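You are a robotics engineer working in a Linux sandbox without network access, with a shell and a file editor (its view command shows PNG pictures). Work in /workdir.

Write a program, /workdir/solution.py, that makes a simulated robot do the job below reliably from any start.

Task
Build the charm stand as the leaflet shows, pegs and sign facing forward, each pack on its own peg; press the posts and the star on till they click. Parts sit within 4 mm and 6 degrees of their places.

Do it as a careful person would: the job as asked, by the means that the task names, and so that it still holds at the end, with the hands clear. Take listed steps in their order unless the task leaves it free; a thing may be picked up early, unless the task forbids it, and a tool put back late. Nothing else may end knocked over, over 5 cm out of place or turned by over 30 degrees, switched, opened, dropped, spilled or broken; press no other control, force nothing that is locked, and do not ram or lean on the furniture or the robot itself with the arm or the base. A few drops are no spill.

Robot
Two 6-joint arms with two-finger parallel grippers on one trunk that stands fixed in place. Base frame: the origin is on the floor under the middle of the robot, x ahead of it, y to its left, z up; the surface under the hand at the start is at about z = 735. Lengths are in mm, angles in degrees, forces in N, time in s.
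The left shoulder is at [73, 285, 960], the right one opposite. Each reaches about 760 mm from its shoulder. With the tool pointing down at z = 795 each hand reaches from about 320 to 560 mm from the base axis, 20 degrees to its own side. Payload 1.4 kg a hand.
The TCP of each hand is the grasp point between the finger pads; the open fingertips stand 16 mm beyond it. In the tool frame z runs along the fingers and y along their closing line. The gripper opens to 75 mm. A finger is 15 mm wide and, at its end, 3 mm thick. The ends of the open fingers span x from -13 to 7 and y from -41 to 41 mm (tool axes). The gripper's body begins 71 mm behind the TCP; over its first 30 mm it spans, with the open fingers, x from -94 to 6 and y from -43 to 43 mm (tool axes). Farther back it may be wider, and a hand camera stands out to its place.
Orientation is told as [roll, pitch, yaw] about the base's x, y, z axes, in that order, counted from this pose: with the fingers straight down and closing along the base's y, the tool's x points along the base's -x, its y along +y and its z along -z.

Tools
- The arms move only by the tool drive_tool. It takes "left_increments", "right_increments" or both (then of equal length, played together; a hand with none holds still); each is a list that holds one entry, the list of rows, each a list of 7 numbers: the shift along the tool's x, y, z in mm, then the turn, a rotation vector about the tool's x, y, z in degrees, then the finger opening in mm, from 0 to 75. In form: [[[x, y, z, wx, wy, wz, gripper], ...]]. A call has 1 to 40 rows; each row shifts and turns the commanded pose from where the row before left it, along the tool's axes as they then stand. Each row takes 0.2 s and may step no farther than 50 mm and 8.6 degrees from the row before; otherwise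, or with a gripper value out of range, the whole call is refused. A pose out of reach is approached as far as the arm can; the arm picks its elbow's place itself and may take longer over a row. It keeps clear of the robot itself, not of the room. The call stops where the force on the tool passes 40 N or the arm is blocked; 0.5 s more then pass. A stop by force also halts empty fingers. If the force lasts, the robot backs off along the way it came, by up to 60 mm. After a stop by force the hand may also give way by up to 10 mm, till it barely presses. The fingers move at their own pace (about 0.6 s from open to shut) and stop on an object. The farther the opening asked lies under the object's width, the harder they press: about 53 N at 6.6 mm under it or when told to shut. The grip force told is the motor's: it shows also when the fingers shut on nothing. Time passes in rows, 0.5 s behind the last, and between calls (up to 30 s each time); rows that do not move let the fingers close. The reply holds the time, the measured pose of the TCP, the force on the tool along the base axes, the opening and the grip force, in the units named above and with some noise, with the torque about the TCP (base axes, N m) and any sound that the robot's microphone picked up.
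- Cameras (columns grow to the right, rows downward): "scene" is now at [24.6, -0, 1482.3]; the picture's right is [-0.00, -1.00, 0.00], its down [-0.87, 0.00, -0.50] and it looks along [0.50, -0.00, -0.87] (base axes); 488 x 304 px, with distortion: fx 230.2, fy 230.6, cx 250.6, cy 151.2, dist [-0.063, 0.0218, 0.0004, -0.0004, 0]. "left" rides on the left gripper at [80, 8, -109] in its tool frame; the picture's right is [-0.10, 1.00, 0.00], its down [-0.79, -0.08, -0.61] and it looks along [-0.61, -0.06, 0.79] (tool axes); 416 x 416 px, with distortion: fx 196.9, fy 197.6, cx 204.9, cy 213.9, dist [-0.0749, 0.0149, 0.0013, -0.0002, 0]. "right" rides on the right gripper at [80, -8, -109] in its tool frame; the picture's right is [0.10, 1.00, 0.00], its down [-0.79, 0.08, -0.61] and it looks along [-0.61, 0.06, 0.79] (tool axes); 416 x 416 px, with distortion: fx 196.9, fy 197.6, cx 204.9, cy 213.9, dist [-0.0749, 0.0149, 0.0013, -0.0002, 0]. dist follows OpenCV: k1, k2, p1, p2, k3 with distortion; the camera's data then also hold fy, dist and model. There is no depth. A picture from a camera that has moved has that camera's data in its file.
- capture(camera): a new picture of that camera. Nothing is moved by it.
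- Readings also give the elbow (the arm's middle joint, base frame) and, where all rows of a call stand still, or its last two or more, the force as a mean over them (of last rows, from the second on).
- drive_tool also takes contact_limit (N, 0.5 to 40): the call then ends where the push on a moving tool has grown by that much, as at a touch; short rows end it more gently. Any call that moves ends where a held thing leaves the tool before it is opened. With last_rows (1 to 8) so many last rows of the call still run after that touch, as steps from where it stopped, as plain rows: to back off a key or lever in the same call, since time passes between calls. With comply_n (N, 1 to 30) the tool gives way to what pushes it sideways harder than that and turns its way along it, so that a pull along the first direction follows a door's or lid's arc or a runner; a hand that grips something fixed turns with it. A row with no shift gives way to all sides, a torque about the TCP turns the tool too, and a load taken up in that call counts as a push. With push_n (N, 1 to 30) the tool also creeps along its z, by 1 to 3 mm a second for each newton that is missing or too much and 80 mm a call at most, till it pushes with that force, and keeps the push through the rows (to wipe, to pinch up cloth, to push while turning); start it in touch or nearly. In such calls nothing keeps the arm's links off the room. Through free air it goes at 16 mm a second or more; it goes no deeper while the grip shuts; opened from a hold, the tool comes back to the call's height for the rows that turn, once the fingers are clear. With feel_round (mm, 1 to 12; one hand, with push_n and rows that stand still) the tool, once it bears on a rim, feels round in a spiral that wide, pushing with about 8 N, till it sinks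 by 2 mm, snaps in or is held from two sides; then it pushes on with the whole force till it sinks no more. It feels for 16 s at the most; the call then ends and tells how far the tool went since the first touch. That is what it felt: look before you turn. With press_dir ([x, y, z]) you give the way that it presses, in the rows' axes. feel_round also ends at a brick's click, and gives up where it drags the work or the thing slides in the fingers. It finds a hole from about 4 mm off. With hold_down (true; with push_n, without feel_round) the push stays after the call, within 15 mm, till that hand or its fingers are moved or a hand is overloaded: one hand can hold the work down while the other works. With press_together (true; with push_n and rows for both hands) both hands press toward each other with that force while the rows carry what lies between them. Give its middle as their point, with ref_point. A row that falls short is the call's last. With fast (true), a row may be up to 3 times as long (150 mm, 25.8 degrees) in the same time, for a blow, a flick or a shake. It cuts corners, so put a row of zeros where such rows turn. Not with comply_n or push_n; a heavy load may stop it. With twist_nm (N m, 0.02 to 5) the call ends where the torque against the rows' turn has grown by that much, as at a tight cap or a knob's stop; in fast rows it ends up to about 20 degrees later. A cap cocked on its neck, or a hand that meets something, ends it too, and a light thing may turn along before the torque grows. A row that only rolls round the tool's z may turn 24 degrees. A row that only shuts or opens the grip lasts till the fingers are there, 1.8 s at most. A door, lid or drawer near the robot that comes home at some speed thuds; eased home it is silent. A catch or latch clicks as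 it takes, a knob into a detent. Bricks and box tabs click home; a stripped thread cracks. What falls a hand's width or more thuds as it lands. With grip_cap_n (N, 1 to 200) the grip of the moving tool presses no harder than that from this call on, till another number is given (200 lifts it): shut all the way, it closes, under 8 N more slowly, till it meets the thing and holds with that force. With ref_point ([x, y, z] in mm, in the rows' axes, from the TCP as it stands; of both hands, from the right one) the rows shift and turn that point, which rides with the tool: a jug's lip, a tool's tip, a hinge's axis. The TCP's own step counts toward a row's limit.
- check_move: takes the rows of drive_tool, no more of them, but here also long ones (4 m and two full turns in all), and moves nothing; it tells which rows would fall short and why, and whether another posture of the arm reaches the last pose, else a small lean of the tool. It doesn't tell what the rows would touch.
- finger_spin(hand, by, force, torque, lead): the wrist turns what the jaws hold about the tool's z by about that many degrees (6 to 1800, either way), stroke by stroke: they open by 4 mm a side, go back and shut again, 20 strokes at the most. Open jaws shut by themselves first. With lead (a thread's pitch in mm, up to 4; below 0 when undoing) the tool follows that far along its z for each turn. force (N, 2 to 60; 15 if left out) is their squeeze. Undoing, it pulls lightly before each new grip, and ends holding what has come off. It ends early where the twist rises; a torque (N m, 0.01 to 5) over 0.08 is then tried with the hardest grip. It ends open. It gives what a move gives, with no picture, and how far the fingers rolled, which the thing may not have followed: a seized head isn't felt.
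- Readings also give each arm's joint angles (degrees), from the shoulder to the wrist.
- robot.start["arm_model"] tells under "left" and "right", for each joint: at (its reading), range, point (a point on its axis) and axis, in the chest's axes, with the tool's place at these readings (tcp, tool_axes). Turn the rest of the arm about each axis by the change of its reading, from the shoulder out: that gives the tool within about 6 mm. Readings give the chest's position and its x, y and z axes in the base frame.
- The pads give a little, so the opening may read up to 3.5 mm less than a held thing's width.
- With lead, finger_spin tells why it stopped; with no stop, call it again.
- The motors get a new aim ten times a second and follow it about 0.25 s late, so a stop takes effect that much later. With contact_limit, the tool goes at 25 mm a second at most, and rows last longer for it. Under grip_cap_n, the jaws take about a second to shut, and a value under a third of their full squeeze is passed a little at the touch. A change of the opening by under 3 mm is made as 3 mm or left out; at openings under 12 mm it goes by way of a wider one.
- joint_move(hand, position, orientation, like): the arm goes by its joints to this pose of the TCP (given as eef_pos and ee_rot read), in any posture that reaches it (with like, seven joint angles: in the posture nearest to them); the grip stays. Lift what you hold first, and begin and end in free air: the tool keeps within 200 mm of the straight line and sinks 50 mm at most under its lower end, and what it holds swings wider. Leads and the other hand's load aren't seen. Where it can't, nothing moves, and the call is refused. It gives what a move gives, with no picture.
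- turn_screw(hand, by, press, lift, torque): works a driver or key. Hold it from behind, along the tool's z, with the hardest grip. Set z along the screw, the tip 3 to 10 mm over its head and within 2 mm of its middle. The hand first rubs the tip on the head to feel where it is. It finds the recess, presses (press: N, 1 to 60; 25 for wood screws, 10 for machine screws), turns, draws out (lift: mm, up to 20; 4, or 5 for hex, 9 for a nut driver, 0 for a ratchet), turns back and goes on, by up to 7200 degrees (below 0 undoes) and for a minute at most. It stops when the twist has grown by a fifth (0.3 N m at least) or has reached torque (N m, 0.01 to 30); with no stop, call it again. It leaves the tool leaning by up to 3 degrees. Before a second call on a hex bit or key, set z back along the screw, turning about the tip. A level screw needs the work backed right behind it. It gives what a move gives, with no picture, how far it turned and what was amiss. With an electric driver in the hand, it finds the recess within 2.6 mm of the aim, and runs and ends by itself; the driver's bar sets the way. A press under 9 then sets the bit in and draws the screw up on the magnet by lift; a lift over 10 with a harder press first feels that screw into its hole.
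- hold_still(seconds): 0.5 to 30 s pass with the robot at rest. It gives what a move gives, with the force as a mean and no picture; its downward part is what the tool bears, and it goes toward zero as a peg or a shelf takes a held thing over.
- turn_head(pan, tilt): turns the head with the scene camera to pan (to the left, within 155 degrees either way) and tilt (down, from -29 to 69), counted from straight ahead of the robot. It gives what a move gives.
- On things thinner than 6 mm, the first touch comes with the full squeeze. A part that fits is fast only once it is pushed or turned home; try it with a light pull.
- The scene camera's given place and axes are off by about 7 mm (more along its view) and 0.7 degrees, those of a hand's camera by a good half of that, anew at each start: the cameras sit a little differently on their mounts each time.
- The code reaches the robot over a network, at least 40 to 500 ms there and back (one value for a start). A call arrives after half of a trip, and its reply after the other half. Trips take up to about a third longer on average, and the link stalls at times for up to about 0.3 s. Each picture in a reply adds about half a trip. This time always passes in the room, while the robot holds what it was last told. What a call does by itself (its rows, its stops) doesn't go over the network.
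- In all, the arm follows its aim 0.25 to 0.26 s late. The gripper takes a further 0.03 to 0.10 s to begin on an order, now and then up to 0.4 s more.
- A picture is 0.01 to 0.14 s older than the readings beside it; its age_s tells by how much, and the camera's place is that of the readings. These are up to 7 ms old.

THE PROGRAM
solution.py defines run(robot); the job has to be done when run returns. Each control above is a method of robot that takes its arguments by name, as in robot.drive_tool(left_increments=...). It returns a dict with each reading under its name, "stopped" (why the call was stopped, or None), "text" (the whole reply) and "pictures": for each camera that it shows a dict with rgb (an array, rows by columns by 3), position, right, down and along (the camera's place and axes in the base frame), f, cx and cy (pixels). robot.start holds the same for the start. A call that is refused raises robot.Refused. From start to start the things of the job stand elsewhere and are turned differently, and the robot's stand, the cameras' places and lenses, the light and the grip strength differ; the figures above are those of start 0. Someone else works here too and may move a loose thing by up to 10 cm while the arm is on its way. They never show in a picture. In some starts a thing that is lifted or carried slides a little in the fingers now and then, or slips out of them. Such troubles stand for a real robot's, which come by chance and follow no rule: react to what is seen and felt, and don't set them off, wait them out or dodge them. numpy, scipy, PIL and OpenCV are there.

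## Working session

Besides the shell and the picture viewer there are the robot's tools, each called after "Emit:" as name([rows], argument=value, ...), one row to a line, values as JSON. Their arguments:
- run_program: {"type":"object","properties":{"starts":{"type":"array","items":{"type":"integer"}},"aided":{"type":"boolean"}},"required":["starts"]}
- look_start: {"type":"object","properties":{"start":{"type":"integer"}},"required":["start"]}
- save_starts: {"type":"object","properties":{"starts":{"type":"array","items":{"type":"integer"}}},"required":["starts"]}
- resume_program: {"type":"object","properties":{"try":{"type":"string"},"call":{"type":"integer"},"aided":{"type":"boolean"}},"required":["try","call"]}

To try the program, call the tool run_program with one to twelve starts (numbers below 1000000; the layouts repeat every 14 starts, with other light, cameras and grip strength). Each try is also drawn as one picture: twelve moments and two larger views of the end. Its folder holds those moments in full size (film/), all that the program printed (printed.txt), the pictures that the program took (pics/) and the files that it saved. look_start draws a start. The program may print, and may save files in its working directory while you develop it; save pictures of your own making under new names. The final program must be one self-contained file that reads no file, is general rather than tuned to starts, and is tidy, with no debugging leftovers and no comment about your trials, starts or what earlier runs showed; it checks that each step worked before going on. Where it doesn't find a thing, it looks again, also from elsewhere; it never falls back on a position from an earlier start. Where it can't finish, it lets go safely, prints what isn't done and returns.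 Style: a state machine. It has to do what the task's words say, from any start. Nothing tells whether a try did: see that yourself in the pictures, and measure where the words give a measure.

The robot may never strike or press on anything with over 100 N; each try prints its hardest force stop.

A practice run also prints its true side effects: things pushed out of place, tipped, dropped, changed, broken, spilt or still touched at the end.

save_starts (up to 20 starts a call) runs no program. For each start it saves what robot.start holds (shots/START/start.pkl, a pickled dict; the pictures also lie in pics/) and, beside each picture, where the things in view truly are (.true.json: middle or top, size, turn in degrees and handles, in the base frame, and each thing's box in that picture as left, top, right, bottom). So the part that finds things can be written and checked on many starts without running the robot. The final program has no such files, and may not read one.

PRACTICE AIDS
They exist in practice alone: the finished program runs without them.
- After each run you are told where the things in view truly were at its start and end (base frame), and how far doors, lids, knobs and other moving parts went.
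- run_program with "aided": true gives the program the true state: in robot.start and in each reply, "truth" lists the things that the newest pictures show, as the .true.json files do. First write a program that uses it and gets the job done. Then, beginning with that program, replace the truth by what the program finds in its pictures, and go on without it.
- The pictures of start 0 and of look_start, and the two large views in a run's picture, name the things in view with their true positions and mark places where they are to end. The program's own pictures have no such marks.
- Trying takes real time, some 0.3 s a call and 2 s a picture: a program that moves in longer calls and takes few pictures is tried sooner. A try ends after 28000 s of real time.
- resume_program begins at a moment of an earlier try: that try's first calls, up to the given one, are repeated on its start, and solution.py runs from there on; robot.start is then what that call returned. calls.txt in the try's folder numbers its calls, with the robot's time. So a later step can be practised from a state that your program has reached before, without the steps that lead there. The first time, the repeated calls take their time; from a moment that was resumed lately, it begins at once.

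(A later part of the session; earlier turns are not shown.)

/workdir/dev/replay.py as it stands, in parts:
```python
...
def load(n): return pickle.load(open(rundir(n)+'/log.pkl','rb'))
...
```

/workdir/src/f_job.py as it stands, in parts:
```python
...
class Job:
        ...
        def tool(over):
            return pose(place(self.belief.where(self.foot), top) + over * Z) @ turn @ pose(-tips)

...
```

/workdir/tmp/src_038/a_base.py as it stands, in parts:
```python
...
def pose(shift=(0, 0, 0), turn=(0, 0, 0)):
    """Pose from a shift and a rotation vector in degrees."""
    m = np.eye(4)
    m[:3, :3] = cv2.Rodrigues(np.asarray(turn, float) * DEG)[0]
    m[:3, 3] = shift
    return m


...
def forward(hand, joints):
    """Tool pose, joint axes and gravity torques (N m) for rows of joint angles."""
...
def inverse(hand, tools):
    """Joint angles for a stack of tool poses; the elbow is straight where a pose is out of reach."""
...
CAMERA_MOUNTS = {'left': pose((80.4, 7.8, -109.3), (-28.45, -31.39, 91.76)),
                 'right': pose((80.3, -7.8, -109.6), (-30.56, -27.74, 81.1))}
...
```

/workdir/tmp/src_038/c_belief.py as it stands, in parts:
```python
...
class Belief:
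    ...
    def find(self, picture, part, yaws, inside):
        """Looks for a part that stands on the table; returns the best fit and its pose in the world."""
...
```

View /workdir/tmp/a.png

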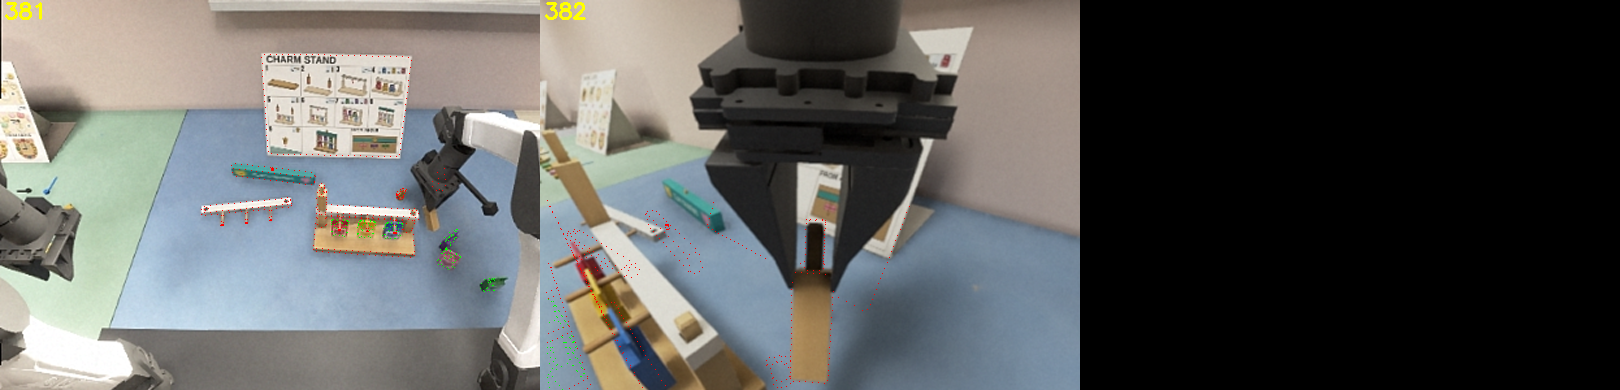

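```bash
cd /workdir; W=150 dev/show.sh 38 154 354 378 "move|run |table"; cat > tmp/v4.py <<'E'
import sys,pickle,numpy as np
sys.path.insert(0,'src')
np.set_printoptions(precision=0,suppress=True,linewidth=200)
from a_base import *
log=pickle.load(open('runs/038_start154/log.pkl','rb'))
D={e['call']:e for e in log if e['kind']=='drive'}
c=D[379]['command']
for i,r in enumerate(D[380]['asked'][1]['right_increments'][0]):
    c=c@pose(r[:3],r[3:6]); print(i+1,c[:3,3],inverse('right',c)[0])
print(D[380]['reply']['text'])
print(D[383]['reply']['text'][:600] if 383 in D else '')
E
python3 tmp/v4.py; python3 dev/truth.py 38:154 post | grep -E "^(3[4-9][0-9]) " | cut -c1-260
```

```text
356 move post post1@-112 <R w22 at[686 -291 778] p44 y-33 c3.0> <R w22 at[462 -216 877] p45 y90 c1.5>
360 run 54.70 [0.8 -0.3 0.5] [-0.1 -0.3 -0.4] 0.80
361 run 0.93 [7.2 1.2 3.5] [0.4 -1.4 0.8] -2.10
362 run 15.72 [-13.6 0.8 -7.7] [-0.2 2.9 0.3] 1.30
363 run 5.53 [5.2 -0.3 2.9] [0 -0.9 0.2] 0.80
364 run 8.21 [3.2 0.9 1.4] [0.1 -0.7 -0.2] -0.40
366 run 4.46 [-2.8 0.3 -1.6] [0 -0 -0.3] 1.20
368 run -1.40 [-6.2 -1.2 -3 ] [-0.1 1.5 -0.3] 0.20
370 run -2.37 [18.9 1.6 9.7] [1.3 -3.6 -1 ] 0.50
371 run 3.13 [-3.7 -0.9 -1.7] [-0.7 1.2 0.2] -0.50
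372 run 10.25 [-7.5 -0.5 -3.9] [-0.7 2.1 0 ] 0.60
373 run 10.39 [-2.3 -1.1 -0.8] [-0.5 0.3 -0.1] -0.30
375 run -2.27 [5.6 -0.9 3.4] [-0.3 -0.8 0.2] 0.10
377 run 1.50 [2 0.3 1 ] [-0.3 -0.8 0.1] 0.10
1 [ 686. -297.  802.] [  6.  79.  22.  46. 119.  31.]
2 [ 683. -297.  809.] [  6.  76.  28.  44. 119.  31.]
3 [ 674. -297.  827.] [  6.  70.  37.  42. 119.  31.]
4 [ 659. -298.  856.] [  6.  62.  45.  41. 119.  31.]
5 [ 644. -298.  887.] [  6.  55.  50.  42. 119.  31.]
6 [ 631. -297.  899.] [  6.  52.  52.  44. 117.  28.]
7 [ 621. -294.  897.] [  6.  52.  53.  46. 114.  23.]
8 [ 611. -292.  896.] [  6.  51.  54.  48. 110.  18.]
9 [ 601. -289.  895.] [  5.  50.  55.  49. 107.  12.]
10 [ 590. -287.  895.] [  5.  49.  56.  51. 103.   7.]
11 [ 580. -284.  895.] [  5.  48.  56.  53. 100.   1.]
12 [ 570. -281.  896.] [ 4. 47. 57. 55. 96. -5.]
13 [ 560. -278.  897.] [  4.  46.  58.  56.  92. -10.]
14 [ 550. -275.  899.] [  4.  46.  59.  58.  89. -16.]
15 [ 541. -271.  901.] [  4.  45.  60.  60.  85. -22.]
16 [ 535. -269.  902.] [  3.  44.  61.  61.  82. -26.]
17 [ 531. -267.  903.] [  3.  44.  61.  62.  81. -28.]
18 [ 531. -267.  903.] [  3.  44.  61.  62.  81. -28.]
19 [ 531. -267.  903.] [  3.  44.  61.  62.  81. -28.]
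20 [ 531. -267.  903.] [  3.  44.  61.  62.  81. -28.]
time: 673.5
left_eef_pos: [230.1, 472.4, 971.0]
left_ee_rot: [-2.3, 1.1, -1.3]
left_wrist_force: [-0.1, -0.5, -0.1]
left_mean force: [0.08, 0.37, -0.29]
left_ft_torque: [0.0, -0.02, -0.03]
left_gripper_width: 41.6
left_grip_force: 0.0
left_joint angles: [-39.4, 2.6, 0.0, 104.2, 75.5, 89.0, -40.6]
left_elbow: [85.0, 319.9, 1223.9]
right_eef_pos: [530.7, -266.6, 902.3]
right_ee_rot: [1.3, -15.6, 31.9]
right_wrist_force: [-2.7, 0.1, -1.4]
right_mean force: [-2.95, 0.21, -0.52]
right_ft_torque: [0.04, 0.04, 0.03]
right_gripper_width: 20.6
right_grip_force: 53.0
right_joint angles: [3.5, 43.8, 0.0, 60.9, 62.1, 81.5, -27.6]
right_elbow: [262.0, -288.0, 1150.1]
right joints allow a turn about the tool's z of: [150.0, -90.0]
chest position: [0.1, -0.1, 960.0]
chest axes: [[1.0, 0.0, 0.0], [0.0, 1.0, 0.0], [0.0, 0.0, 1.0]]
head pan, tilt: [0.0, 54.9]
stops so far: 1
stopped in row 20 (right hand): the arm was blocked; the commanded pose is now the measured one
time: 681.0
left_eef_pos: [230.1, 472.3, 970.9]
left_ee_rot: [-2.3, 1.1, -1.3]
left_wrist_force: [0.4, 0.0, -0.5]
left_mean force: [-0.22, -0.21, -0.22]
left_ft_torque: [0.01, -0.02, 0.0]
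left_gripper_width: 41.6
left_grip_force: 0.0
left_joint angles: [-39.3, 2.6, 0.0, 104.2, 75.5, 89.0, -40.6]
left_elbow: [85.0, 319.9, 1223.9]
right_eef_pos: [526.9, -265.3, 904.6]
right_ee_rot: [2.4, -16.2, 35.4]
right_wrist_force: [3.3, 0.9, 0.1]
right_mean force: [3.38, 0.47, 0.23]
right_ft_torque: [0.0, 0.02, -0.02]
right_gripper_width: 20.6
right_grip_force: 52.8
right_joint angles: [3.2, 43.0, 0.0, 61.8
355 [([455.0, 12.0, 880.0], -91.0, 0), ([455.0, 12.0, 800.0], 90.0, 0), ([683.0, -296.0, 782.0], -125.0, 0), ([455.0, -212.0, 800.0], -1.0, 0)]
381 [([454.0, 8.0, 880.0], -95.0, 0), ([454.0, 8.0, 800.0], 86.0, 0), ([453.0, -266.0, 813.0], -58.0, 40), ([438.0, -215.0, 800.0], -5.0, 0)]
382 [([454.0, 8.0, 880.0], -95.0, 0), ([454.0, 8.0, 800.0], 86.0, 0), ([498.0, -264.0, 844.0], -57.0, 33), ([438.0, -215.0, 800.0], -5.0, 0)]
384 [([454.0, 8.0, 880.0], -95.0, 0), ([454.0, 8.0, 800.0], 86.0, 0), ([531.0, -259.0, 880.0], -54.0, 27), ([438.0, -215.0, 800.0], -5.0, 0)]
386 [([454.0, 8.0, 880.0], -95.0, 0), ([454.0, 8.0, 800.0], 86.0, 0), ([438.0, -209.0, 909.0], -7.0, 8), ([438.0, -215.0, 800.0], -5.0, 0)]
395 [([454.0, 8.0, 880.0], -95.0, 0), ([454.0, 8.0, 800.0], 86.0, 0), ([439.0, -207.0, 893.0], -7.0, 8), ([438.0, -215.0, 800.0], -5.0, 0)]
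```

```bash
cd /workdir; sed -n '376,386p' runs/038_start154/calls.txt; cat > tmp/v4.py <<'E'
import sys,pickle,numpy as np
sys.path.insert(0,'src')
np.set_printoptions(precision=1,suppress=True,linewidth=200)
from a_base import *
log=pickle.load(open('runs/038_start154/log.pkl','rb'))
for e in log:
    if 378<=e['call']<=386:
        if e['kind']=='drive':
            t=forward('right',e['joints']).tool[0]; print(e['call'],'tool',t[:3,3],'cam',(t@CAMERA_MOUNTS['right'])[:3,3],e['joints'],e['reply']['time'], len(e['asked'][1].get('right_increments',[[]])[0]))
        else:
            print(e['call'],e['camera'],e['data']['position'],e['data']['along'],e['data'].get('age_s'))
E
python3 tmp/v4.py; grep -l "arm was blocked;" runs/*/out.txt; python3 dev/replay.py 38:154 "[381]" 4 1 "(300,80,488,260)" raw
```

```text
376 663.6 s drive_tool
377 664.5 s joint_move
378 665.8 s drive_tool
379 667.6 s drive_tool
380 673.5 s drive_tool
381 673.7 s capture
382 675.0 s capture
383 681.0 s drive_tool
384 681.1 s capture
385 686.9 s drive_tool
386 687.1 s capture
378 tool [ 703.9 -296.4  790.6] cam [ 590.5 -223.8  810.6] [  5.8  84.2  17.   42.4 119.3  30.9] 665.8 2
379 tool [ 687.  -297.3  800. ] cam [ 575.1 -225.   827.9] [  5.8  80.7  20.4  46.6 118.9  30.9] 667.6 6
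380 tool [ 530.8 -266.6  902.3] cam [ 445.7 -331.8  986.1] [  3.5  43.8  60.9  62.1  81.5 -27.6] 673.5 20
381 scene [  30.8   -0.1 1489.1] [ 0.6 -0.  -0.8] 0.024
382 right [ 446.8 -331.2  985.2] [ 0.6  0.5 -0.6] 0.045
383 tool [ 526.8 -265.4  904.6] cam [ 446.3 -337.8  987. ] [  3.2  43.   61.8  62.7  79.4 -31.3] 681.0 5
384 right [ 447.4 -337.3  986.2] [ 0.6  0.5 -0.6] 0.026
385 tool [ 437.7 -225.7  930.5] cam [ 435.6 -357.5  964.3] [  0.4  27.1  84.5  69.8  50.7 -81.7] 686.9 14
386 right [ 436.2 -356.7  963.6] [ 0.   1.  -0.2] 0.031
runs/038_start154/out.txt
```

View /workdir/tmp/a.png

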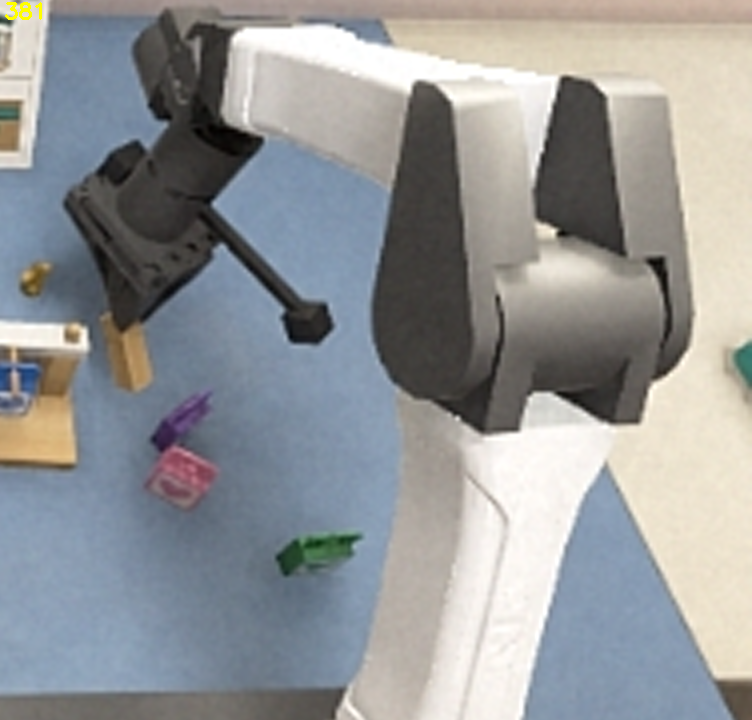

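```bash
cd /workdir; cat > tmp/v5.py <<'E'
import sys,pickle,glob,re,numpy as np
sys.path.insert(0,'src')
rows=[]
for d in sorted(glob.glob('runs/03[5-8]_start*')):
    try: log=pickle.load(open(d+'/log.pkl','rb'))
    except Exception: continue
    D={e['call']:e for e in log if e['kind']=='drive'}
    runs=[];mv=''
    for l in open(d+'/out.txt'):
        w=l.split()
        if len(w)<3: continue
        if w[2]=='move': mv=l.strip()
        if w[2]=='run':
            v=[float(x) for x in re.findall(r'-?\d+\.?\d*',l.split('[')[1].split(']')[0])]
            runs.append((int(w[0]),np.linalg.norm(v[:3]),float(w[3])))
        elif w[2] not in('reply','SLOWJUMP') and runs:
            js=[D[c]['joints'][2] for c,_,_ in runs if c in D]
            if js and len(runs)>1: rows.append((js[-1],min(js),len(runs),max(r[1] for r in runs[1:]),d[5:],runs[0][0],w[2],re.sub(r' open\d+ back\[[^]]*\]','',mv)[mv.find('move')+5:][:95]))
            runs=[]
A=np.array([r[:4] for r in rows])
for lo,hi in ((0,20),(20,25),(25,30),(30,35),(35,40),(40,45),(45,50),(50,60),(60,200)):
    s=A[(A[:,0]>=lo)&(A[:,0]<hi)]
    if len(s): print(lo,hi,len(s),'runs %.1f'%s[:,2].mean(),'maxaside mean %.1f max %.1f'%(s[:,3].mean(),s[:,3].max()))
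for r in sorted(rows)[:24]: print('%.0f %.0f %d %.1f'%r[:4],*r[4:])
E
python3 tmp/v5.py
```

```text
0 20 1 runs 13.0 maxaside mean 21.3 max 21.3
25 30 4 runs 5.8 maxaside mean 6.4 max 18.7
30 35 27 runs 4.8 maxaside mean 2.7 max 6.0
35 40 38 runs 5.2 maxaside mean 2.5 max 7.8
40 45 99 runs 5.6 maxaside mean 2.1 max 8.1
45 50 137 runs 5.1 maxaside mean 1.8 max 6.0
50 60 332 runs 4.9 maxaside mean 1.8 max 11.2
60 200 1607 runs 3.7 maxaside mean 1.6 max 5.9
19 17 13 21.3 038_start154 360 closed post post1@-112 <right w22 at[ 686. -291.  778.] pitch44 yaw-33 c3.0> <right w22 at[ 462. -216.
25 25 3 2.0 038_start157 495 closed sign sign1@0 <left w20 at[607. 209. 758.] pitch37 yaw-84 c1.8> <left w20 at[454.  -2. 936.] pit
26 22 14 18.7 035_start111 465 pic rail rail1@0 <left w22 at[507. 359. 755.] pitch30 yaw-90 c0.0> <left w22 at[499.  46. 919.] pit
27 27 3 3.3 037_start143 552 closed sign sign1@0 <left w20 at[609. 223. 758.] pitch37 yaw-83 c1.7> <left w20 at[460.  10. 936.] pit
29 29 3 1.6 036_start129 488 closed sign sign1@0 <left w20 at[598. 221. 758.] pitch37 yaw-83 c1.8> <left w20 at[449.   8. 936.] pit
30 30 5 4.0 037_start153 439 pic rail rail1@0 <left w22 at[397. 345. 755.] pitch30 yaw-88 c0.0> <left w22 at[508.  41. 919.] pit
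32 32 4 2.5 036_start114 353 pic post post1@112 <right w22 at[ 545. -276.  779.] pitch37 yaw6 c1.1> <right w22 at[457. 110. 877.
32 31 7 3.9 038_start159 246 closed post post1@112 <right w22 at[ 699. -193.  778.] pitch44 yaw-12 c1.6> <right w22 at[498.  54. 87
32 32 3 1.1 037_start147 154 closed rail rail0@0 <left w22 at[575. 336. 755.] pitch29 yaw-90 c0.9> <left w22 at[501.  17. 839.] pit
32 31 5 4.3 035_start104 544 closed star star1@0 <right w8 at[607. -70. 765.] pitch52 yaw82 c2.1> <right w8 at[456.  -7. 979.] pitc
32 32 4 3.5 038_start156 281 pic post post1@112 <right w22 at[ 545. -282.  779.] pitch37 yaw6 c1.1> <right w22 at[455. 104. 877.
32 32 3 2.6 035_start104 462 closed sign sign1@0 <left w20 at[594. 220. 759.] pitch29 yaw-84 c1.2> <left w20 at[456.   4. 937.] pit
32 32 3 3.0 037_start143 438 pic rail rail1@0 <left w22 at[470. 254. 755.] pitch29 yaw-97 c0.0> <left w22 at[461. -24. 919.] pit
32 32 6 1.9 037_start142 310 pic post post1@112 <right w22 at[ 615. -276.  779.] pitch37 yaw9 c0.4> <right w22 at[457. 103. 877.
32 32 5 3.9 038_start156 304 pic post post1@112 <right w22 at[ 545. -282.  779.] pitch37 yaw6 c1.1> <right w22 at[455. 104. 877.
33 33 3 3.2 038_start160 426 closed sign sign1@0 <left w20 at[574. 224. 759.] pitch30 yaw-84 c1.1> <left w20 at[438.   8. 937.] pit
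33 32 3 2.5 038_start160 493 closed star star1@0 <right w8 at[588. -66. 765.] pitch52 yaw82 c1.9> <right w8 at[439.  -4. 979.] pitc
33 33 5 2.1 036_start133 200 closed rail rail0@0 <left w22 at[581. 333. 755.] pitch30 yaw-90 c0.9> <left w22 at[509.  21. 839.] pit
33 33 3 1.0 038_start161 156 closed rail rail0@0 <left w22 at[571. 330. 755.] pitch29 yaw-89 c0.9> <left w22 at[498.  15. 839.] pit
34 28 6 3.7 036_start119 210 pic rail rail0@0 <left w22 at[581. 336. 755.] pitch22 yaw-90 c0.7> <left w22 at[507.  20. 839.] pit
34 34 4 0.8 035_start111 497 pic rail rail1@0 <left w22 at[507. 359. 755.] pitch30 yaw-90 c0.0> <left w22 at[499.  46. 919.] pit
34 34 3 0.9 037_start146 574 closed star star1@0 <right w8 at[604. -61. 765.] pitch52 yaw82 c1.9> <right w8 at[454.   1. 979.] pitc
34 31 7 1.0 035_start111 484 pic rail rail1@0 <left w22 at[507. 359. 755.] pitch30 yaw-90 c0.0> <left w22 at[499.  46. 919.] pit
34 33 7 1.7 035_start111 504 pic rail rail1@0 <left w22 at[507. 359. 755.] pitch30 yaw-90 c0.0> <left w22 at[499.  46. 919.] pit
```

```bash
cd /workdir && wc -l src/*.py && ls runs | tail -15
```

```text
   372 src/a_base.py
   294 src/b_vision.py
   491 src/c_belief.py
   209 src/d_motion.py
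   406 src/e_plan.py
   900 src/f_job.py
  2672 total
037_start149
037_start150
037_start153
038_start151
038_start152
038_start154
038_start155
038_start156
038_start157
038_start158
038_start159
038_start160
038_start161
038_start162
038_start163
```

```bash
cd /workdir && cat src/e_plan.py
```

```text
from d_motion import *  # dev


# ---------------------------------------------------------------- planning

Grip = namedtuple('Grip', 'tool width cost firm', defaults=[True])  # only a firm grip serves for a close fit
# A place where a part is taken or left, the way it comes by, and whether it goes into a close fit there.
Spot = namedtuple('Spot', 'at way obstacles fitted', defaults=[False])
Access = namedtuple('Access', 'hand grip at back opening cost strain')


def grips_round(point, closing, width, best_pitch, cost=0.0, pad=(-3, 0, 5), lowest=None):
    """Grips that close along a line through a point of a part, with the fingers from any side.

    With `lowest`, the fingers come from above and their tips end at that height.
    """
    grips = []
    pitches = np.arange(-180, 180, 7.5) if lowest is None else np.arange(-45, 76, 7.5)
    for y, pitch in itertools.product((closing, -closing), pitches):
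        z = turns_about(y, [-pitch])[0] @ (X if y[2] else -Z)
        tool = frame(np.cross(y, z), y, z, point) @ pose(-np.array(pad, float))
        if lowest is not None:
            tool[2, 3] += lowest - place(tool, [(6.5, 0, 16), (-3.8, 0, 16)])[:, 2].min()
        grips.append(Grip(tool, width, cost + min(abs(pitch - best_pitch), 60) / 30))
    return grips


def nips(middle, half, closing, cost=3.0):
    """Grips with only the fingertips on a box, from any side: for a part that has fallen close to something."""
    grips = grips_round(middle, closing, 2 * np.dot(half, closing), 0, pad=FINGERTIPS)[::2]
    return [Grip(grip.tool @ pose((9 - (half / np.maximum(abs(grip.tool[:3, 2]), 1e-6)).min()) * Z), grip.width, cost)
            for grip in grips]


FINGERTIPS = np.array([1.3, 0, 16])
GRIPS = {
    'post': [grip for closing in (X, Y) for grip in grips_round((0, 0, 42), closing, 22, 25)
             + grips_round((0, 0, 56), closing, 22, 25, 0.5) + grips_round((0, 0, 0), closing, 10, 25, 2, lowest=70)
             + grips_round((0, 0, 54), closing, 22, 25, 1.5, (0, 0, 11))],
    'pack': grips_round((0, 0, 22), Y, 40, 35) + grips_round((0, 0, 32), Y, 40, 35, 0.5)
            + grips_round((-3, 0, 35), Y, 40, 20, 1.2, (0, 0, 11))
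            + grips_round((0, 0, 31), X, 18, 20, 1) + grips_round((0, 0, 0), X, 2.6, 20, 2.5, lowest=47)
            + [grip for closing in (X, Y) for grip in nips((0, 0, 21), (9, 20, 21), closing)],
    'rail': [grip for y in (-33, 33) for grip in grips_round((0, y, 0), X, 22, 30, 0, (0, 0, 10), lowest=3)]
            + grips_round((-5, 33, PEG_HEIGHT), Z, RAIL_TOP, 0, 3, (0, 0, 8))
            + [grip._replace(firm=False) for grip in grips_round((-24, 0, PEG_HEIGHT), Y, 6, 45, 4, (1.3, 0, 14))],
    'sign': [grip for y, cost in ((0, 0), (-30, 1.5), (30, 1.5)) for grip in grips_round((0, y, 21), X, 20, 30, cost)]
            + [grip for closing in turns_about(Z, np.arange(0, 180, 30)) @ Y
               for grip in grips_round((0, 0, 0), closing, 5.4, 55, 3, (3.5, 0, 12), lowest=SIGN_TOP + 1.7)]
            + [grip for y in (-25, 25) for grip in grips_round((0, y, 18), Z, 36, 0, 1, (0, 0, 11))],
    'star': grips_round((0, 0, 0), X, 8, 30, 0, lowest=15) + grips_round((0, 0, 25), Y, 32.4, 30, 0.5)
            + grips_round((0, 0, 26), Y, 32.4, 30, 1.5, (0, 0, 10)) + grips_round((0, 0, 23), X, 8, 30, 1.5, (0, 0, 10))
            + [grip for closing in (X, Y) for grip in grips_round((0, 0, 7), closing, 20, 30, 2, (1, 0, 13))]
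            + [grip for side in (-1, 0, 1) for grip in grips_round(
                (0, 3 * side, 13.4 if side else 19.2), unit(Z + side * Y), 38, 0, 3, (1, 0, 13))[::2]],
}
BEFORE_LENS = place(CAMERA_MOUNTS['left'], 25 * Z)  # a held part that reaches here blinds the camera
GRIPS = {kind: [grip for grip in grips if BODIES[kind].distance(place(grip.tool, BEFORE_LENS)) > 2
                and gap(gripper_body('left', grip.width + 8), grip.tool, BODIES[kind], np.eye(4), 2) > 1]
         for kind, grips in GRIPS.items()}
BULGES = np.array([(90, 0, -118), (40, 0, -120), (-44, 0, -166), (-44, 0, -225),
                   *itertools.product((6, -44, -94), (-44, 44), [-80])])  # of the hand, in the tool's frame
SYMMETRIES = {'post': [90 * Z, 180 * Z, 270 * Z], 'pack': [180 * Z], 'star': [180 * Z], 'rail': [180 * X]}
MOVE_COST = 2.5
PARKED = {hand: pose((230, 480 * side, 970)) @ FINGERS_DOWN for hand, side in SIDES.items()}
LIFT = 30 * Z
OVER_ALL = POST_TOP + 12  # what travels this high passes over any loose part, seen or not


def lookalikes(part, at):
    """The poses in which a part looks the same as in this one."""
    middle = part.body.centre[2] * Z
    return [at] + [at @ pose(middle, turn) @ pose(-middle) for turn in SYMMETRIES.get(part.kind, [])]


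def alike(part, at):
    """The poses that serve as well as this one. A part keeps its front and top as long as they are known."""
    return lookalikes(part, at) if part.kind == 'post' or part.fallen else [at]


class Planner:
    """Finds grips, places to set a part down, and ways for the arms that touch nothing."""

    def __init__(self, belief):
        self.belief = belief
        self.failures = []

    def obstacles(self, *without):
        return [(part.body, self.belief.where(part)) for part in self.belief.known()
                if part not in without] + [(PLATFORM, np.eye(4))]

    def arm_obstacles(self, hand):
        belief = self.belief
        return [(gripper_body(hand, belief.opening[hand]), belief.where(hand)),
                (belief.links(hand, 45).done(), np.eye(4))]

    def room(self, hand, tools):
        return joint_room(self.belief.joints_for(hand, tools, rough=True))

    def clearance(self, hand, tools, opening, obstacles, enough=15.0):
        """The least gap that the gripper and the forearm leave to the obstacles."""
        gripper = gripper_body(hand, opening)
        joints = self.belief.joints_for(hand, tools, rough=True)
        bones = self.belief.bones(hand, joints).swapaxes(0, 1)
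        forearm = np.r_[np.linspace(bones[2], bones[3], 6), bones[4:]].reshape(-1, 3)
        least = gap(gripper, forward(hand, joints).tool, TRUNKS[hand], np.eye(4), enough)
        for body, at in obstacles:
            if least < 0:
                break
            least = min(gap(gripper, tools, body, at, least), body.distance(place(inv(at), forearm)).min() - 50)
        return least

    @staticmethod
    def headroom(hand, tools):
        """The fingertips' height over the table, or that of the housing and the camera less a margin."""
        corners = gripper_body(hand, 30).corners
        fingers, rest = ((tools[..., 2, :3] @ np.vstack(some).T).min(-1) for some in (corners[:6], corners[6:]))
        return np.minimum(fingers, rest - 5) + tools[..., 2, 3] - TABLE

    def strain(self, hand, tools, fitted=False):
        """A cost for tool poses near the arm's limits or like one that failed; infinite for those out of reach."""
        tools = np.reshape(tools, (-1, 4, 4))
        costs, clear = np.full(len(tools), np.inf), self.headroom(hand, tools) > 2
        if not clear.any():
            return costs
        tools = tools[clear]
        joints = self.belief.joints_for(hand, tools, rough=True)
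        room = joint_room(joints)
        cost = np.maximum(12 - room, 0) / 5
        for failed in (tool for name, tool in self.failures if name == hand):
            cost += 1.5 * ((np.linalg.norm(tools[:, :3, 3] - failed[:3, 3], axis=1) < 25)
                           & ((tools[:, :3, :3] * failed[:3, :3]).sum((1, 2)) > 1 + 2 * np.cos(12 * DEG)))
        if fitted:
            # The soft wrist pushes along the line from itself to the fingers, and a straight elbow steps coarsely.
            push = unit(tools[:, :3, 3] - self.belief.posture(hand, joints).points[:, 3])
            cost += 12 * (1 + push[:, 2]) + np.maximum(1 / np.sin(np.clip(joints[:, 2] - 14, 5, 90) * DEG) - 1.4, 0)
        costs[clear] = np.where(room > 2, cost, np.inf)
        return costs

    def access(self, hand, part, grip, spot):
        """How a grip on a part can be taken or given up at a spot; None if it can't."""
        tool = spot.at @ grip.tool
        carried = line(tool, pose(spot.way) @ tool, 15)
        strain = self.strain(hand, tool, spot.fitted)[0]
        if np.isinf(strain) or self.room(hand, carried).min() < 1 or spot.fitted and not grip.firm:
            return None
        loaded = self.clearance(hand, carried, grip.width, spot.obstacles)
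        if loaded < 3:
            return None
        best = None
        for spare, (along, up) in itertools.product((20, 12, 8), ((40, 15), (0, 45), (45, 0))):
            back, opening = up * Z - along * tool[:3, 2], min(grip.width + spare, 75)
            empty = line(tool, pose(back) @ tool, 12)
            if self.room(hand, empty).min() < 1 or gap(gripper_body(hand, opening), empty, part.body, spot.at, 2) < 1:
                continue
            free = min(loaded, self.clearance(hand, empty, opening, spot.obstacles, loaded))
            cost = grip.cost + strain + max(10 - free, 0) / 3 + (20 - spare) ** 2 / 100
            if free >= 2.5 and (best is None or cost < best.cost):
                best = Access(hand, grip, spot.at, back, opening, cost, strain)
                if free >= min(loaded, 10):
                    break
        return best

    def candidates(self, grips, spot):
        """The cost of each of a part's grips for each hand, judged by reach alone."""
        tools, costs = spot.at @ np.array([grip.tool for grip in grips]), np.array([grip.cost for grip in grips])
        return np.array([costs + self.strain(hand, tools, spot.fitted) for hand in SIDES])

    def accesses(self, part, spots, most):
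        """The best few ways to hold a part at any of these spots."""
        found = []
        for spot, hand, grip in cheapest(np.array([self.candidates(GRIPS[part.kind], spot) for spot in spots]), 300):
            access = self.access(list(SIDES)[hand], part, GRIPS[part.kind][grip], spots[spot])
            if access and len(found := found + [access]) == most:
                break
        return sorted(found, key=lambda access: access.cost)

    def direct(self, part, start, goal):
        """The best pair of accesses that takes a part from one spot to another in one grip."""
        grips, goals = GRIPS[part.kind], [goal._replace(at=at) for at in alike(part, goal.at)]
        costs = self.candidates(grips, start) + np.array([self.candidates(grips, spot) for spot in goals])
        best, least = None, np.inf
        for spot, hand, grip in cheapest(costs, 150):
            if costs[spot, hand, grip] >= least - 0.3:
                break
            hand, grip = list(SIDES)[hand], grips[grip]
            take = self.access(hand, part, grip, start)
            leave = take and self.access(hand, part, grip, goals[spot])
            if leave and take.cost + leave.cost < least:
                best, least = (take, leave), take.cost + leave.cost
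        return best

    def poke(self, point):
        """The hand, and its turn, that can best press down on a point with its shut fingers."""
        turns = np.array([pose(turn=yaw * Z) @ pose(turn=-pitch * Y) @ FINGERS_DOWN
                          for yaw in range(-90, 91, 15) for pitch in range(5, 51, 5)])
        tools = pose(point + 10 * Z) @ turns @ pose(-FINGERTIPS)
        for hand, index in cheapest(np.array([self.strain(hand, tools, True) for hand in SIDES]), 60):
            hand, way = list(SIDES)[hand], line(tools[index], pose(LIFT) @ tools[index])
            if self.room(hand, way).min() > 1 and self.clearance(hand, way, 0, self.obstacles()) > 4:
                return hand, turns[index]
        return None

    def tug(self, part, toward):
        """Two accesses for drawing a part toward a point in a grip that may sit askew on it; None if there are none."""
        body, at, obstacles = part.body, self.belief.where(part), self.obstacles(part)
        shifts = [shift for length in (80, 40) for shift in turns_about(Z, range(0, 360, 20)) @ X * length + 3 * Z
                  if min(gap(body, line(at, pose(shift) @ at, 5)[1:], *obstacle, 0) for obstacle in obstacles) > -2]
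        shifts = sorted(shifts, key=lambda shift: np.linalg.norm(place(at, body.centre) + shift - toward))[:6]
        skews = [(pose(10 * Z, (a, 0, b)) @ pose(-10 * Z), np.hypot(a, b))
                 for a, b in itertools.product(range(-24, 25, 12), repeat=2)]
        grips = [Grip(grip.tool @ skew, grip.width + angle / 5, grip.cost / 2 + angle / 10)
                 for grip in GRIPS[part.kind] for skew, angle in skews if angle < 30]
        for hand, index in cheapest(self.candidates(grips, Spot(at, LIFT, obstacles)), 2500):
            hand, grip = list(SIDES)[hand], grips[index]
            if self.clearance(hand, (at @ grip.tool)[None], grip.width + 8, obstacles, 3) < 3:
                continue
            for shift in shifts:
                take = self.access(hand, part, grip, Spot(at, shift, obstacles))
                leave = take and self.access(hand, part, grip, Spot(pose(shift) @ at, Z, obstacles))
                if leave:
                    return take, leave
        return None

    def free_places(self, part, obstacles):
        """Poses on the bare table, with a cost for being crowded or far off. Only a fallen part may lie on its side."""
        body, near = part.body, self.belief.where(part)[:3, 3]
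        yaws = range(0, 360, 20) if part.fallen or part.kind == 'post' else range(-60, 61, 20)
        rests = [pose(turn=yaw * Z) for yaw in yaws]
        if part.fallen:
            rests += [pose(turn=yaw * Z) @ body.resting(turn)
                      for turn in TOPPLES[part.kind][:2] for yaw in range(0, 360, 30)]
        step = 30 if body.radius > 100 else 45
        places = np.array([pose((x, y, TABLE)) @ rest for x in range(240, 620, step) for y in range(-495, 496, step)
                           for rest in rests])
        points = place(places, body.rims[::len(body.rims) // 50])
        room = np.full(len(places), 60.0)
        for other, at in obstacles:
            close = other.distance(place(inv(at) @ places, body.centre)) < body.radius + 60
            if close.any():
                room[close] = np.minimum(room[close], other.distance(place(inv(at), points[close])).min(1))
        cost = (60 - room) / 25 + np.linalg.norm(places[:, :3, 3] - near, axis=1) / 200
        return places[room > 18], cost[room > 18]

    def over_table(self, hand, grip, places, skylines):
        """For each skyline, the cost of a grip at each place; infinite where the hand's bulges would meet it."""
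        tools = places @ grip.tool
        costs = np.tile(np.float32(grip.cost + self.strain(hand, tools)), (len(skylines), 1))
        reached = np.isfinite(costs[0])
        bulges = place(tools[reached], BULGES)
        columns, rows = np.moveaxis(cells(bulges), -1, 0)
        costs[:, reached] += np.where((skylines[:, rows, columns] > bulges[..., 2] - 15).any(-1), np.inf, 0)
        return costs

    def relay(self, part, start, goal, later, held=None):
        """The first move on the cheapest way to a goal that sets the part down on the table in between.

        Returns its two accesses and the whole way's cost. `later` is what will stand about when the part
        is taken again, and `held` the access by which it is in the hand already. Every hold is first judged
        by reach alone; those on the cheapest way are then checked in full, till that way stands.
        """
        places, crowding = self.free_places(part, [*start.obstacles, *later])
        if not len(places):
            return None
        holds = [(hand, grip) for hand in SIDES for grip in GRIPS[part.kind]] + ([held[:2]] if held else [])
        ends = [start] + [goal._replace(at=at) for at in alike(part, goal.at)] if goal else [start]
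        spots = ends + [Spot(at, LIFT, among) for among in (start.obstacles, later) for at in places]
        skylines = np.array([skyline(among) for among in (start.obstacles, later)])
        puts, takes = np.stack([self.over_table(hand, grip, places, skylines) for hand, grip in holds], -1)
        costs = np.vstack([np.resize(self.candidates(GRIPS[part.kind], spot), len(holds)) for spot in ends]
                          + [puts + crowding[:, None], takes], dtype=np.float32)
        checked = {}
        if held:
            costs[:len(ends), -1] = costs[-len(places):, -1] = costs[0] = np.inf
            costs[0, -1], checked[0, len(holds) - 1] = 0, held
        best, least = None, np.inf
        for attempt in range(250):
            way = cheapest_way(costs, len(ends))
            if way is None or least < sum(costs[link] for link in way) + MOVE_COST * (len(way) // 2) + attempt / 25:
                break
            for spot, hold in sorted(way):
                if (spot, hold) not in checked:
                    access = checked[spot, hold] = self.access(holds[hold][0], part, holds[hold][1], spots[spot])
                    if not access:
                        costs[:, hold] += 0.2
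                        costs[spot] += 0.2 * (spot >= len(ends))
                    costs[spot, hold] += access.cost - holds[hold][1].cost - access.strain if access else np.inf
                if not checked[spot, hold]:
                    break
            total = sum(costs[link] for link in way) + MOVE_COST * (len(way) // 2)
            if total < least:
                best, least = (checked[way[0]], checked[way[1]], total - MOVE_COST), total
        return best

    def route(self, hand, goal, opening, shunned=()):
        """Joint waypoints to a tool pose, lifted and drawn in as far as it takes to pass clear.

        What the hand holds also keeps away from the `shunned` poses.
        """
        belief = self.belief
        held = [part for part in belief.known() if part.carrier == hand]
        obstacles = self.obstacles(*held) + self.arm_obstacles(other_hand(hand))

        def height(tools):
            return min([self.headroom(hand, tools).min()]
                       + [place(tools @ part.local, part.body.rims[::7])[..., 2].min() - TABLE for part in held])

        def free(tools):
            return min(self.clearance(hand, tools, opening, obstacles, 25), height(tools) + 8,
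                       *(gap(part.body, tools @ part.local, body, at, 25) for part in held for body, at in obstacles),
                       *(np.linalg.norm((tools @ part.local - at)[:, :3, 3], axis=1).min() - 4
                         for part in held for at in shunned))

        def detours(tool):
            """Joint paths out from a pose that are no tighter than the pose itself, with their lengths."""
            inward = unit(((60, 300 * SIDES[hand], 0) - tool[:3, 3]) * (1, 1, 0))
            ways = [(0, belief.joints_for(hand, tool))]
            for up, back in itertools.product((0, 30, 60, 100, 150, 220), (0, 50, 110)):
                tools = line(tool, pose(up * Z + back * inward) @ tool, 12)
                if up + back and self.room(hand, tools[1:]).min() > 1 and free(tools[1:]) > tightest:
                    ways.append((np.hypot(up, 1.5 * back), belief.joints_for(hand, tools)))
            return ways

        def swept(first, last):
            return belief.posture(hand, refined(np.array([first, last]))).tool

        start = belief.where(hand)
        tightest = min(free(start[None]), free(goal[None]), 15) - 1.5
        outs, backs = detours(start), detours(goal)
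        best, widest = None, 0
        for (_, out), (_, back) in sorted(itertools.product(outs, backs), key=lambda pair: pair[0][0] + pair[1][0]):
            tools = swept(out[-1], back[-1])
            away = np.minimum(*(np.linalg.norm((tools - end)[:, :2, 3], axis=1) for end in (start, goal))) > 35
            width = max(height(tools[away]) - OVER_ALL + 20, 8) if away.any() else 25
            if width > widest and away.any():
                width = min(width, free(tools[away]))
            if width > widest and (away.all() or free(tools[~away]) > tightest):
                best, widest = np.r_[out[1:], back[::-1]], width
                if width >= 20:
                    break
        for margin in (16, 8):
            if widest < margin - 3:
                found = self.ramble(*([path for _, path in ways] for ways in (outs, backs)),
                                    lambda first, last: free(swept(first, last)) > margin)
                best, widest = (best, widest) if found is None else (found, margin)
        if widest < 4:
            raise Setback(f'no clear way for the {hand} arm')
        return best

    def ramble(self, outs, backs, clear):
        """Joins two sets of joint paths by growing them toward random postures; None if they don't meet."""
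        ends = np.array([path[-1] for path in outs + backs])
        low, high = np.maximum(ends.min(0) - 15, JOINT_LOW + 4), np.minimum(ends.max(0) + 15, JOINT_HIGH - 4)
        vias = self.belief.random.uniform(low, high, (120, 6))
        for via in sorted(vias, key=lambda via: sum(np.linalg.norm(via - paths[0][-1]) for paths in (outs, backs))):
            nearest = [min(paths, key=lambda path: np.linalg.norm(path[-1] - via)) for paths in (outs, backs)]
            reached = [clear(via, via) and clear(path[-1], via) for path in nearest]
            if all(reached):
                return np.r_[nearest[0][1:], [via], nearest[1][::-1]]
            for paths, path, grown in zip((outs, backs), nearest, reached):
                paths += [np.r_[path, [via]]] * bool(grown)
        return None


def cells(points):
    return np.clip(np.int32(points[..., :2] / 10 + (0, 75)), 0, 149)


def skyline(obstacles):
    """The obstacles' heights, in cells of a centimetre."""
    heights = np.zeros((150, 150), np.float32)
    pieces = [place(at, corners) for body, at in obstacles for corners in body.corners]
    for points in sorted(pieces, key=lambda points: points[:, 2].max()):
        cv2.fillConvexPoly(heights, cv2.convexHull(cells(points)), points[:, 2].max())
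    return cv2.dilate(heights, np.ones((3, 3)))


def cheapest(costs, most):
    """Indices of the lowest finite costs, in order."""
    order = np.argsort(costs, axis=None)[:most]
    return zip(*np.unravel_index(order[np.isfinite(costs.ravel()[order])], costs.shape))


def cheapest_way(costs, ends):
    """The cheapest chain of (spot, hold) from the start over places on the table to a goal, or None.

    The rows of `costs` are the start and the goals (`ends` in all), the places to put down at,
    and the same places to take from.
    """
    puts, takes = np.split(costs[ends:], 2)
    onward = costs[1:ends].min(0) if ends > 1 else np.zeros(costs.shape[1], costs.dtype)
    stages, best, least = [], None, np.inf
    while len(stages) < 4 and least > (len(stages) + 1) * (MOVE_COST + 2):
        again = takes + onward
        down = puts + again.min(1, keepdims=True) + MOVE_COST
        stages.insert(0, (down, again))
        onward = down.min(0)
        if (costs[0] + onward).min() < least:
            best, least = ((costs[0] + onward).argmin(), list(stages)), (costs[0] + onward).min()
    if best is None:
        return None
    way = [(0, best[0])]
    for down, again in best[1]:
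        stop = down[:, way[-1][1]].argmin()
        way += [(ends + stop, way[-1][1]), (ends + len(puts) + stop, again[stop].argmin())]
    return way + [(1 + costs[1:ends, way[-1][1]].argmin(), way[-1][1])] if ends > 1 else way
```

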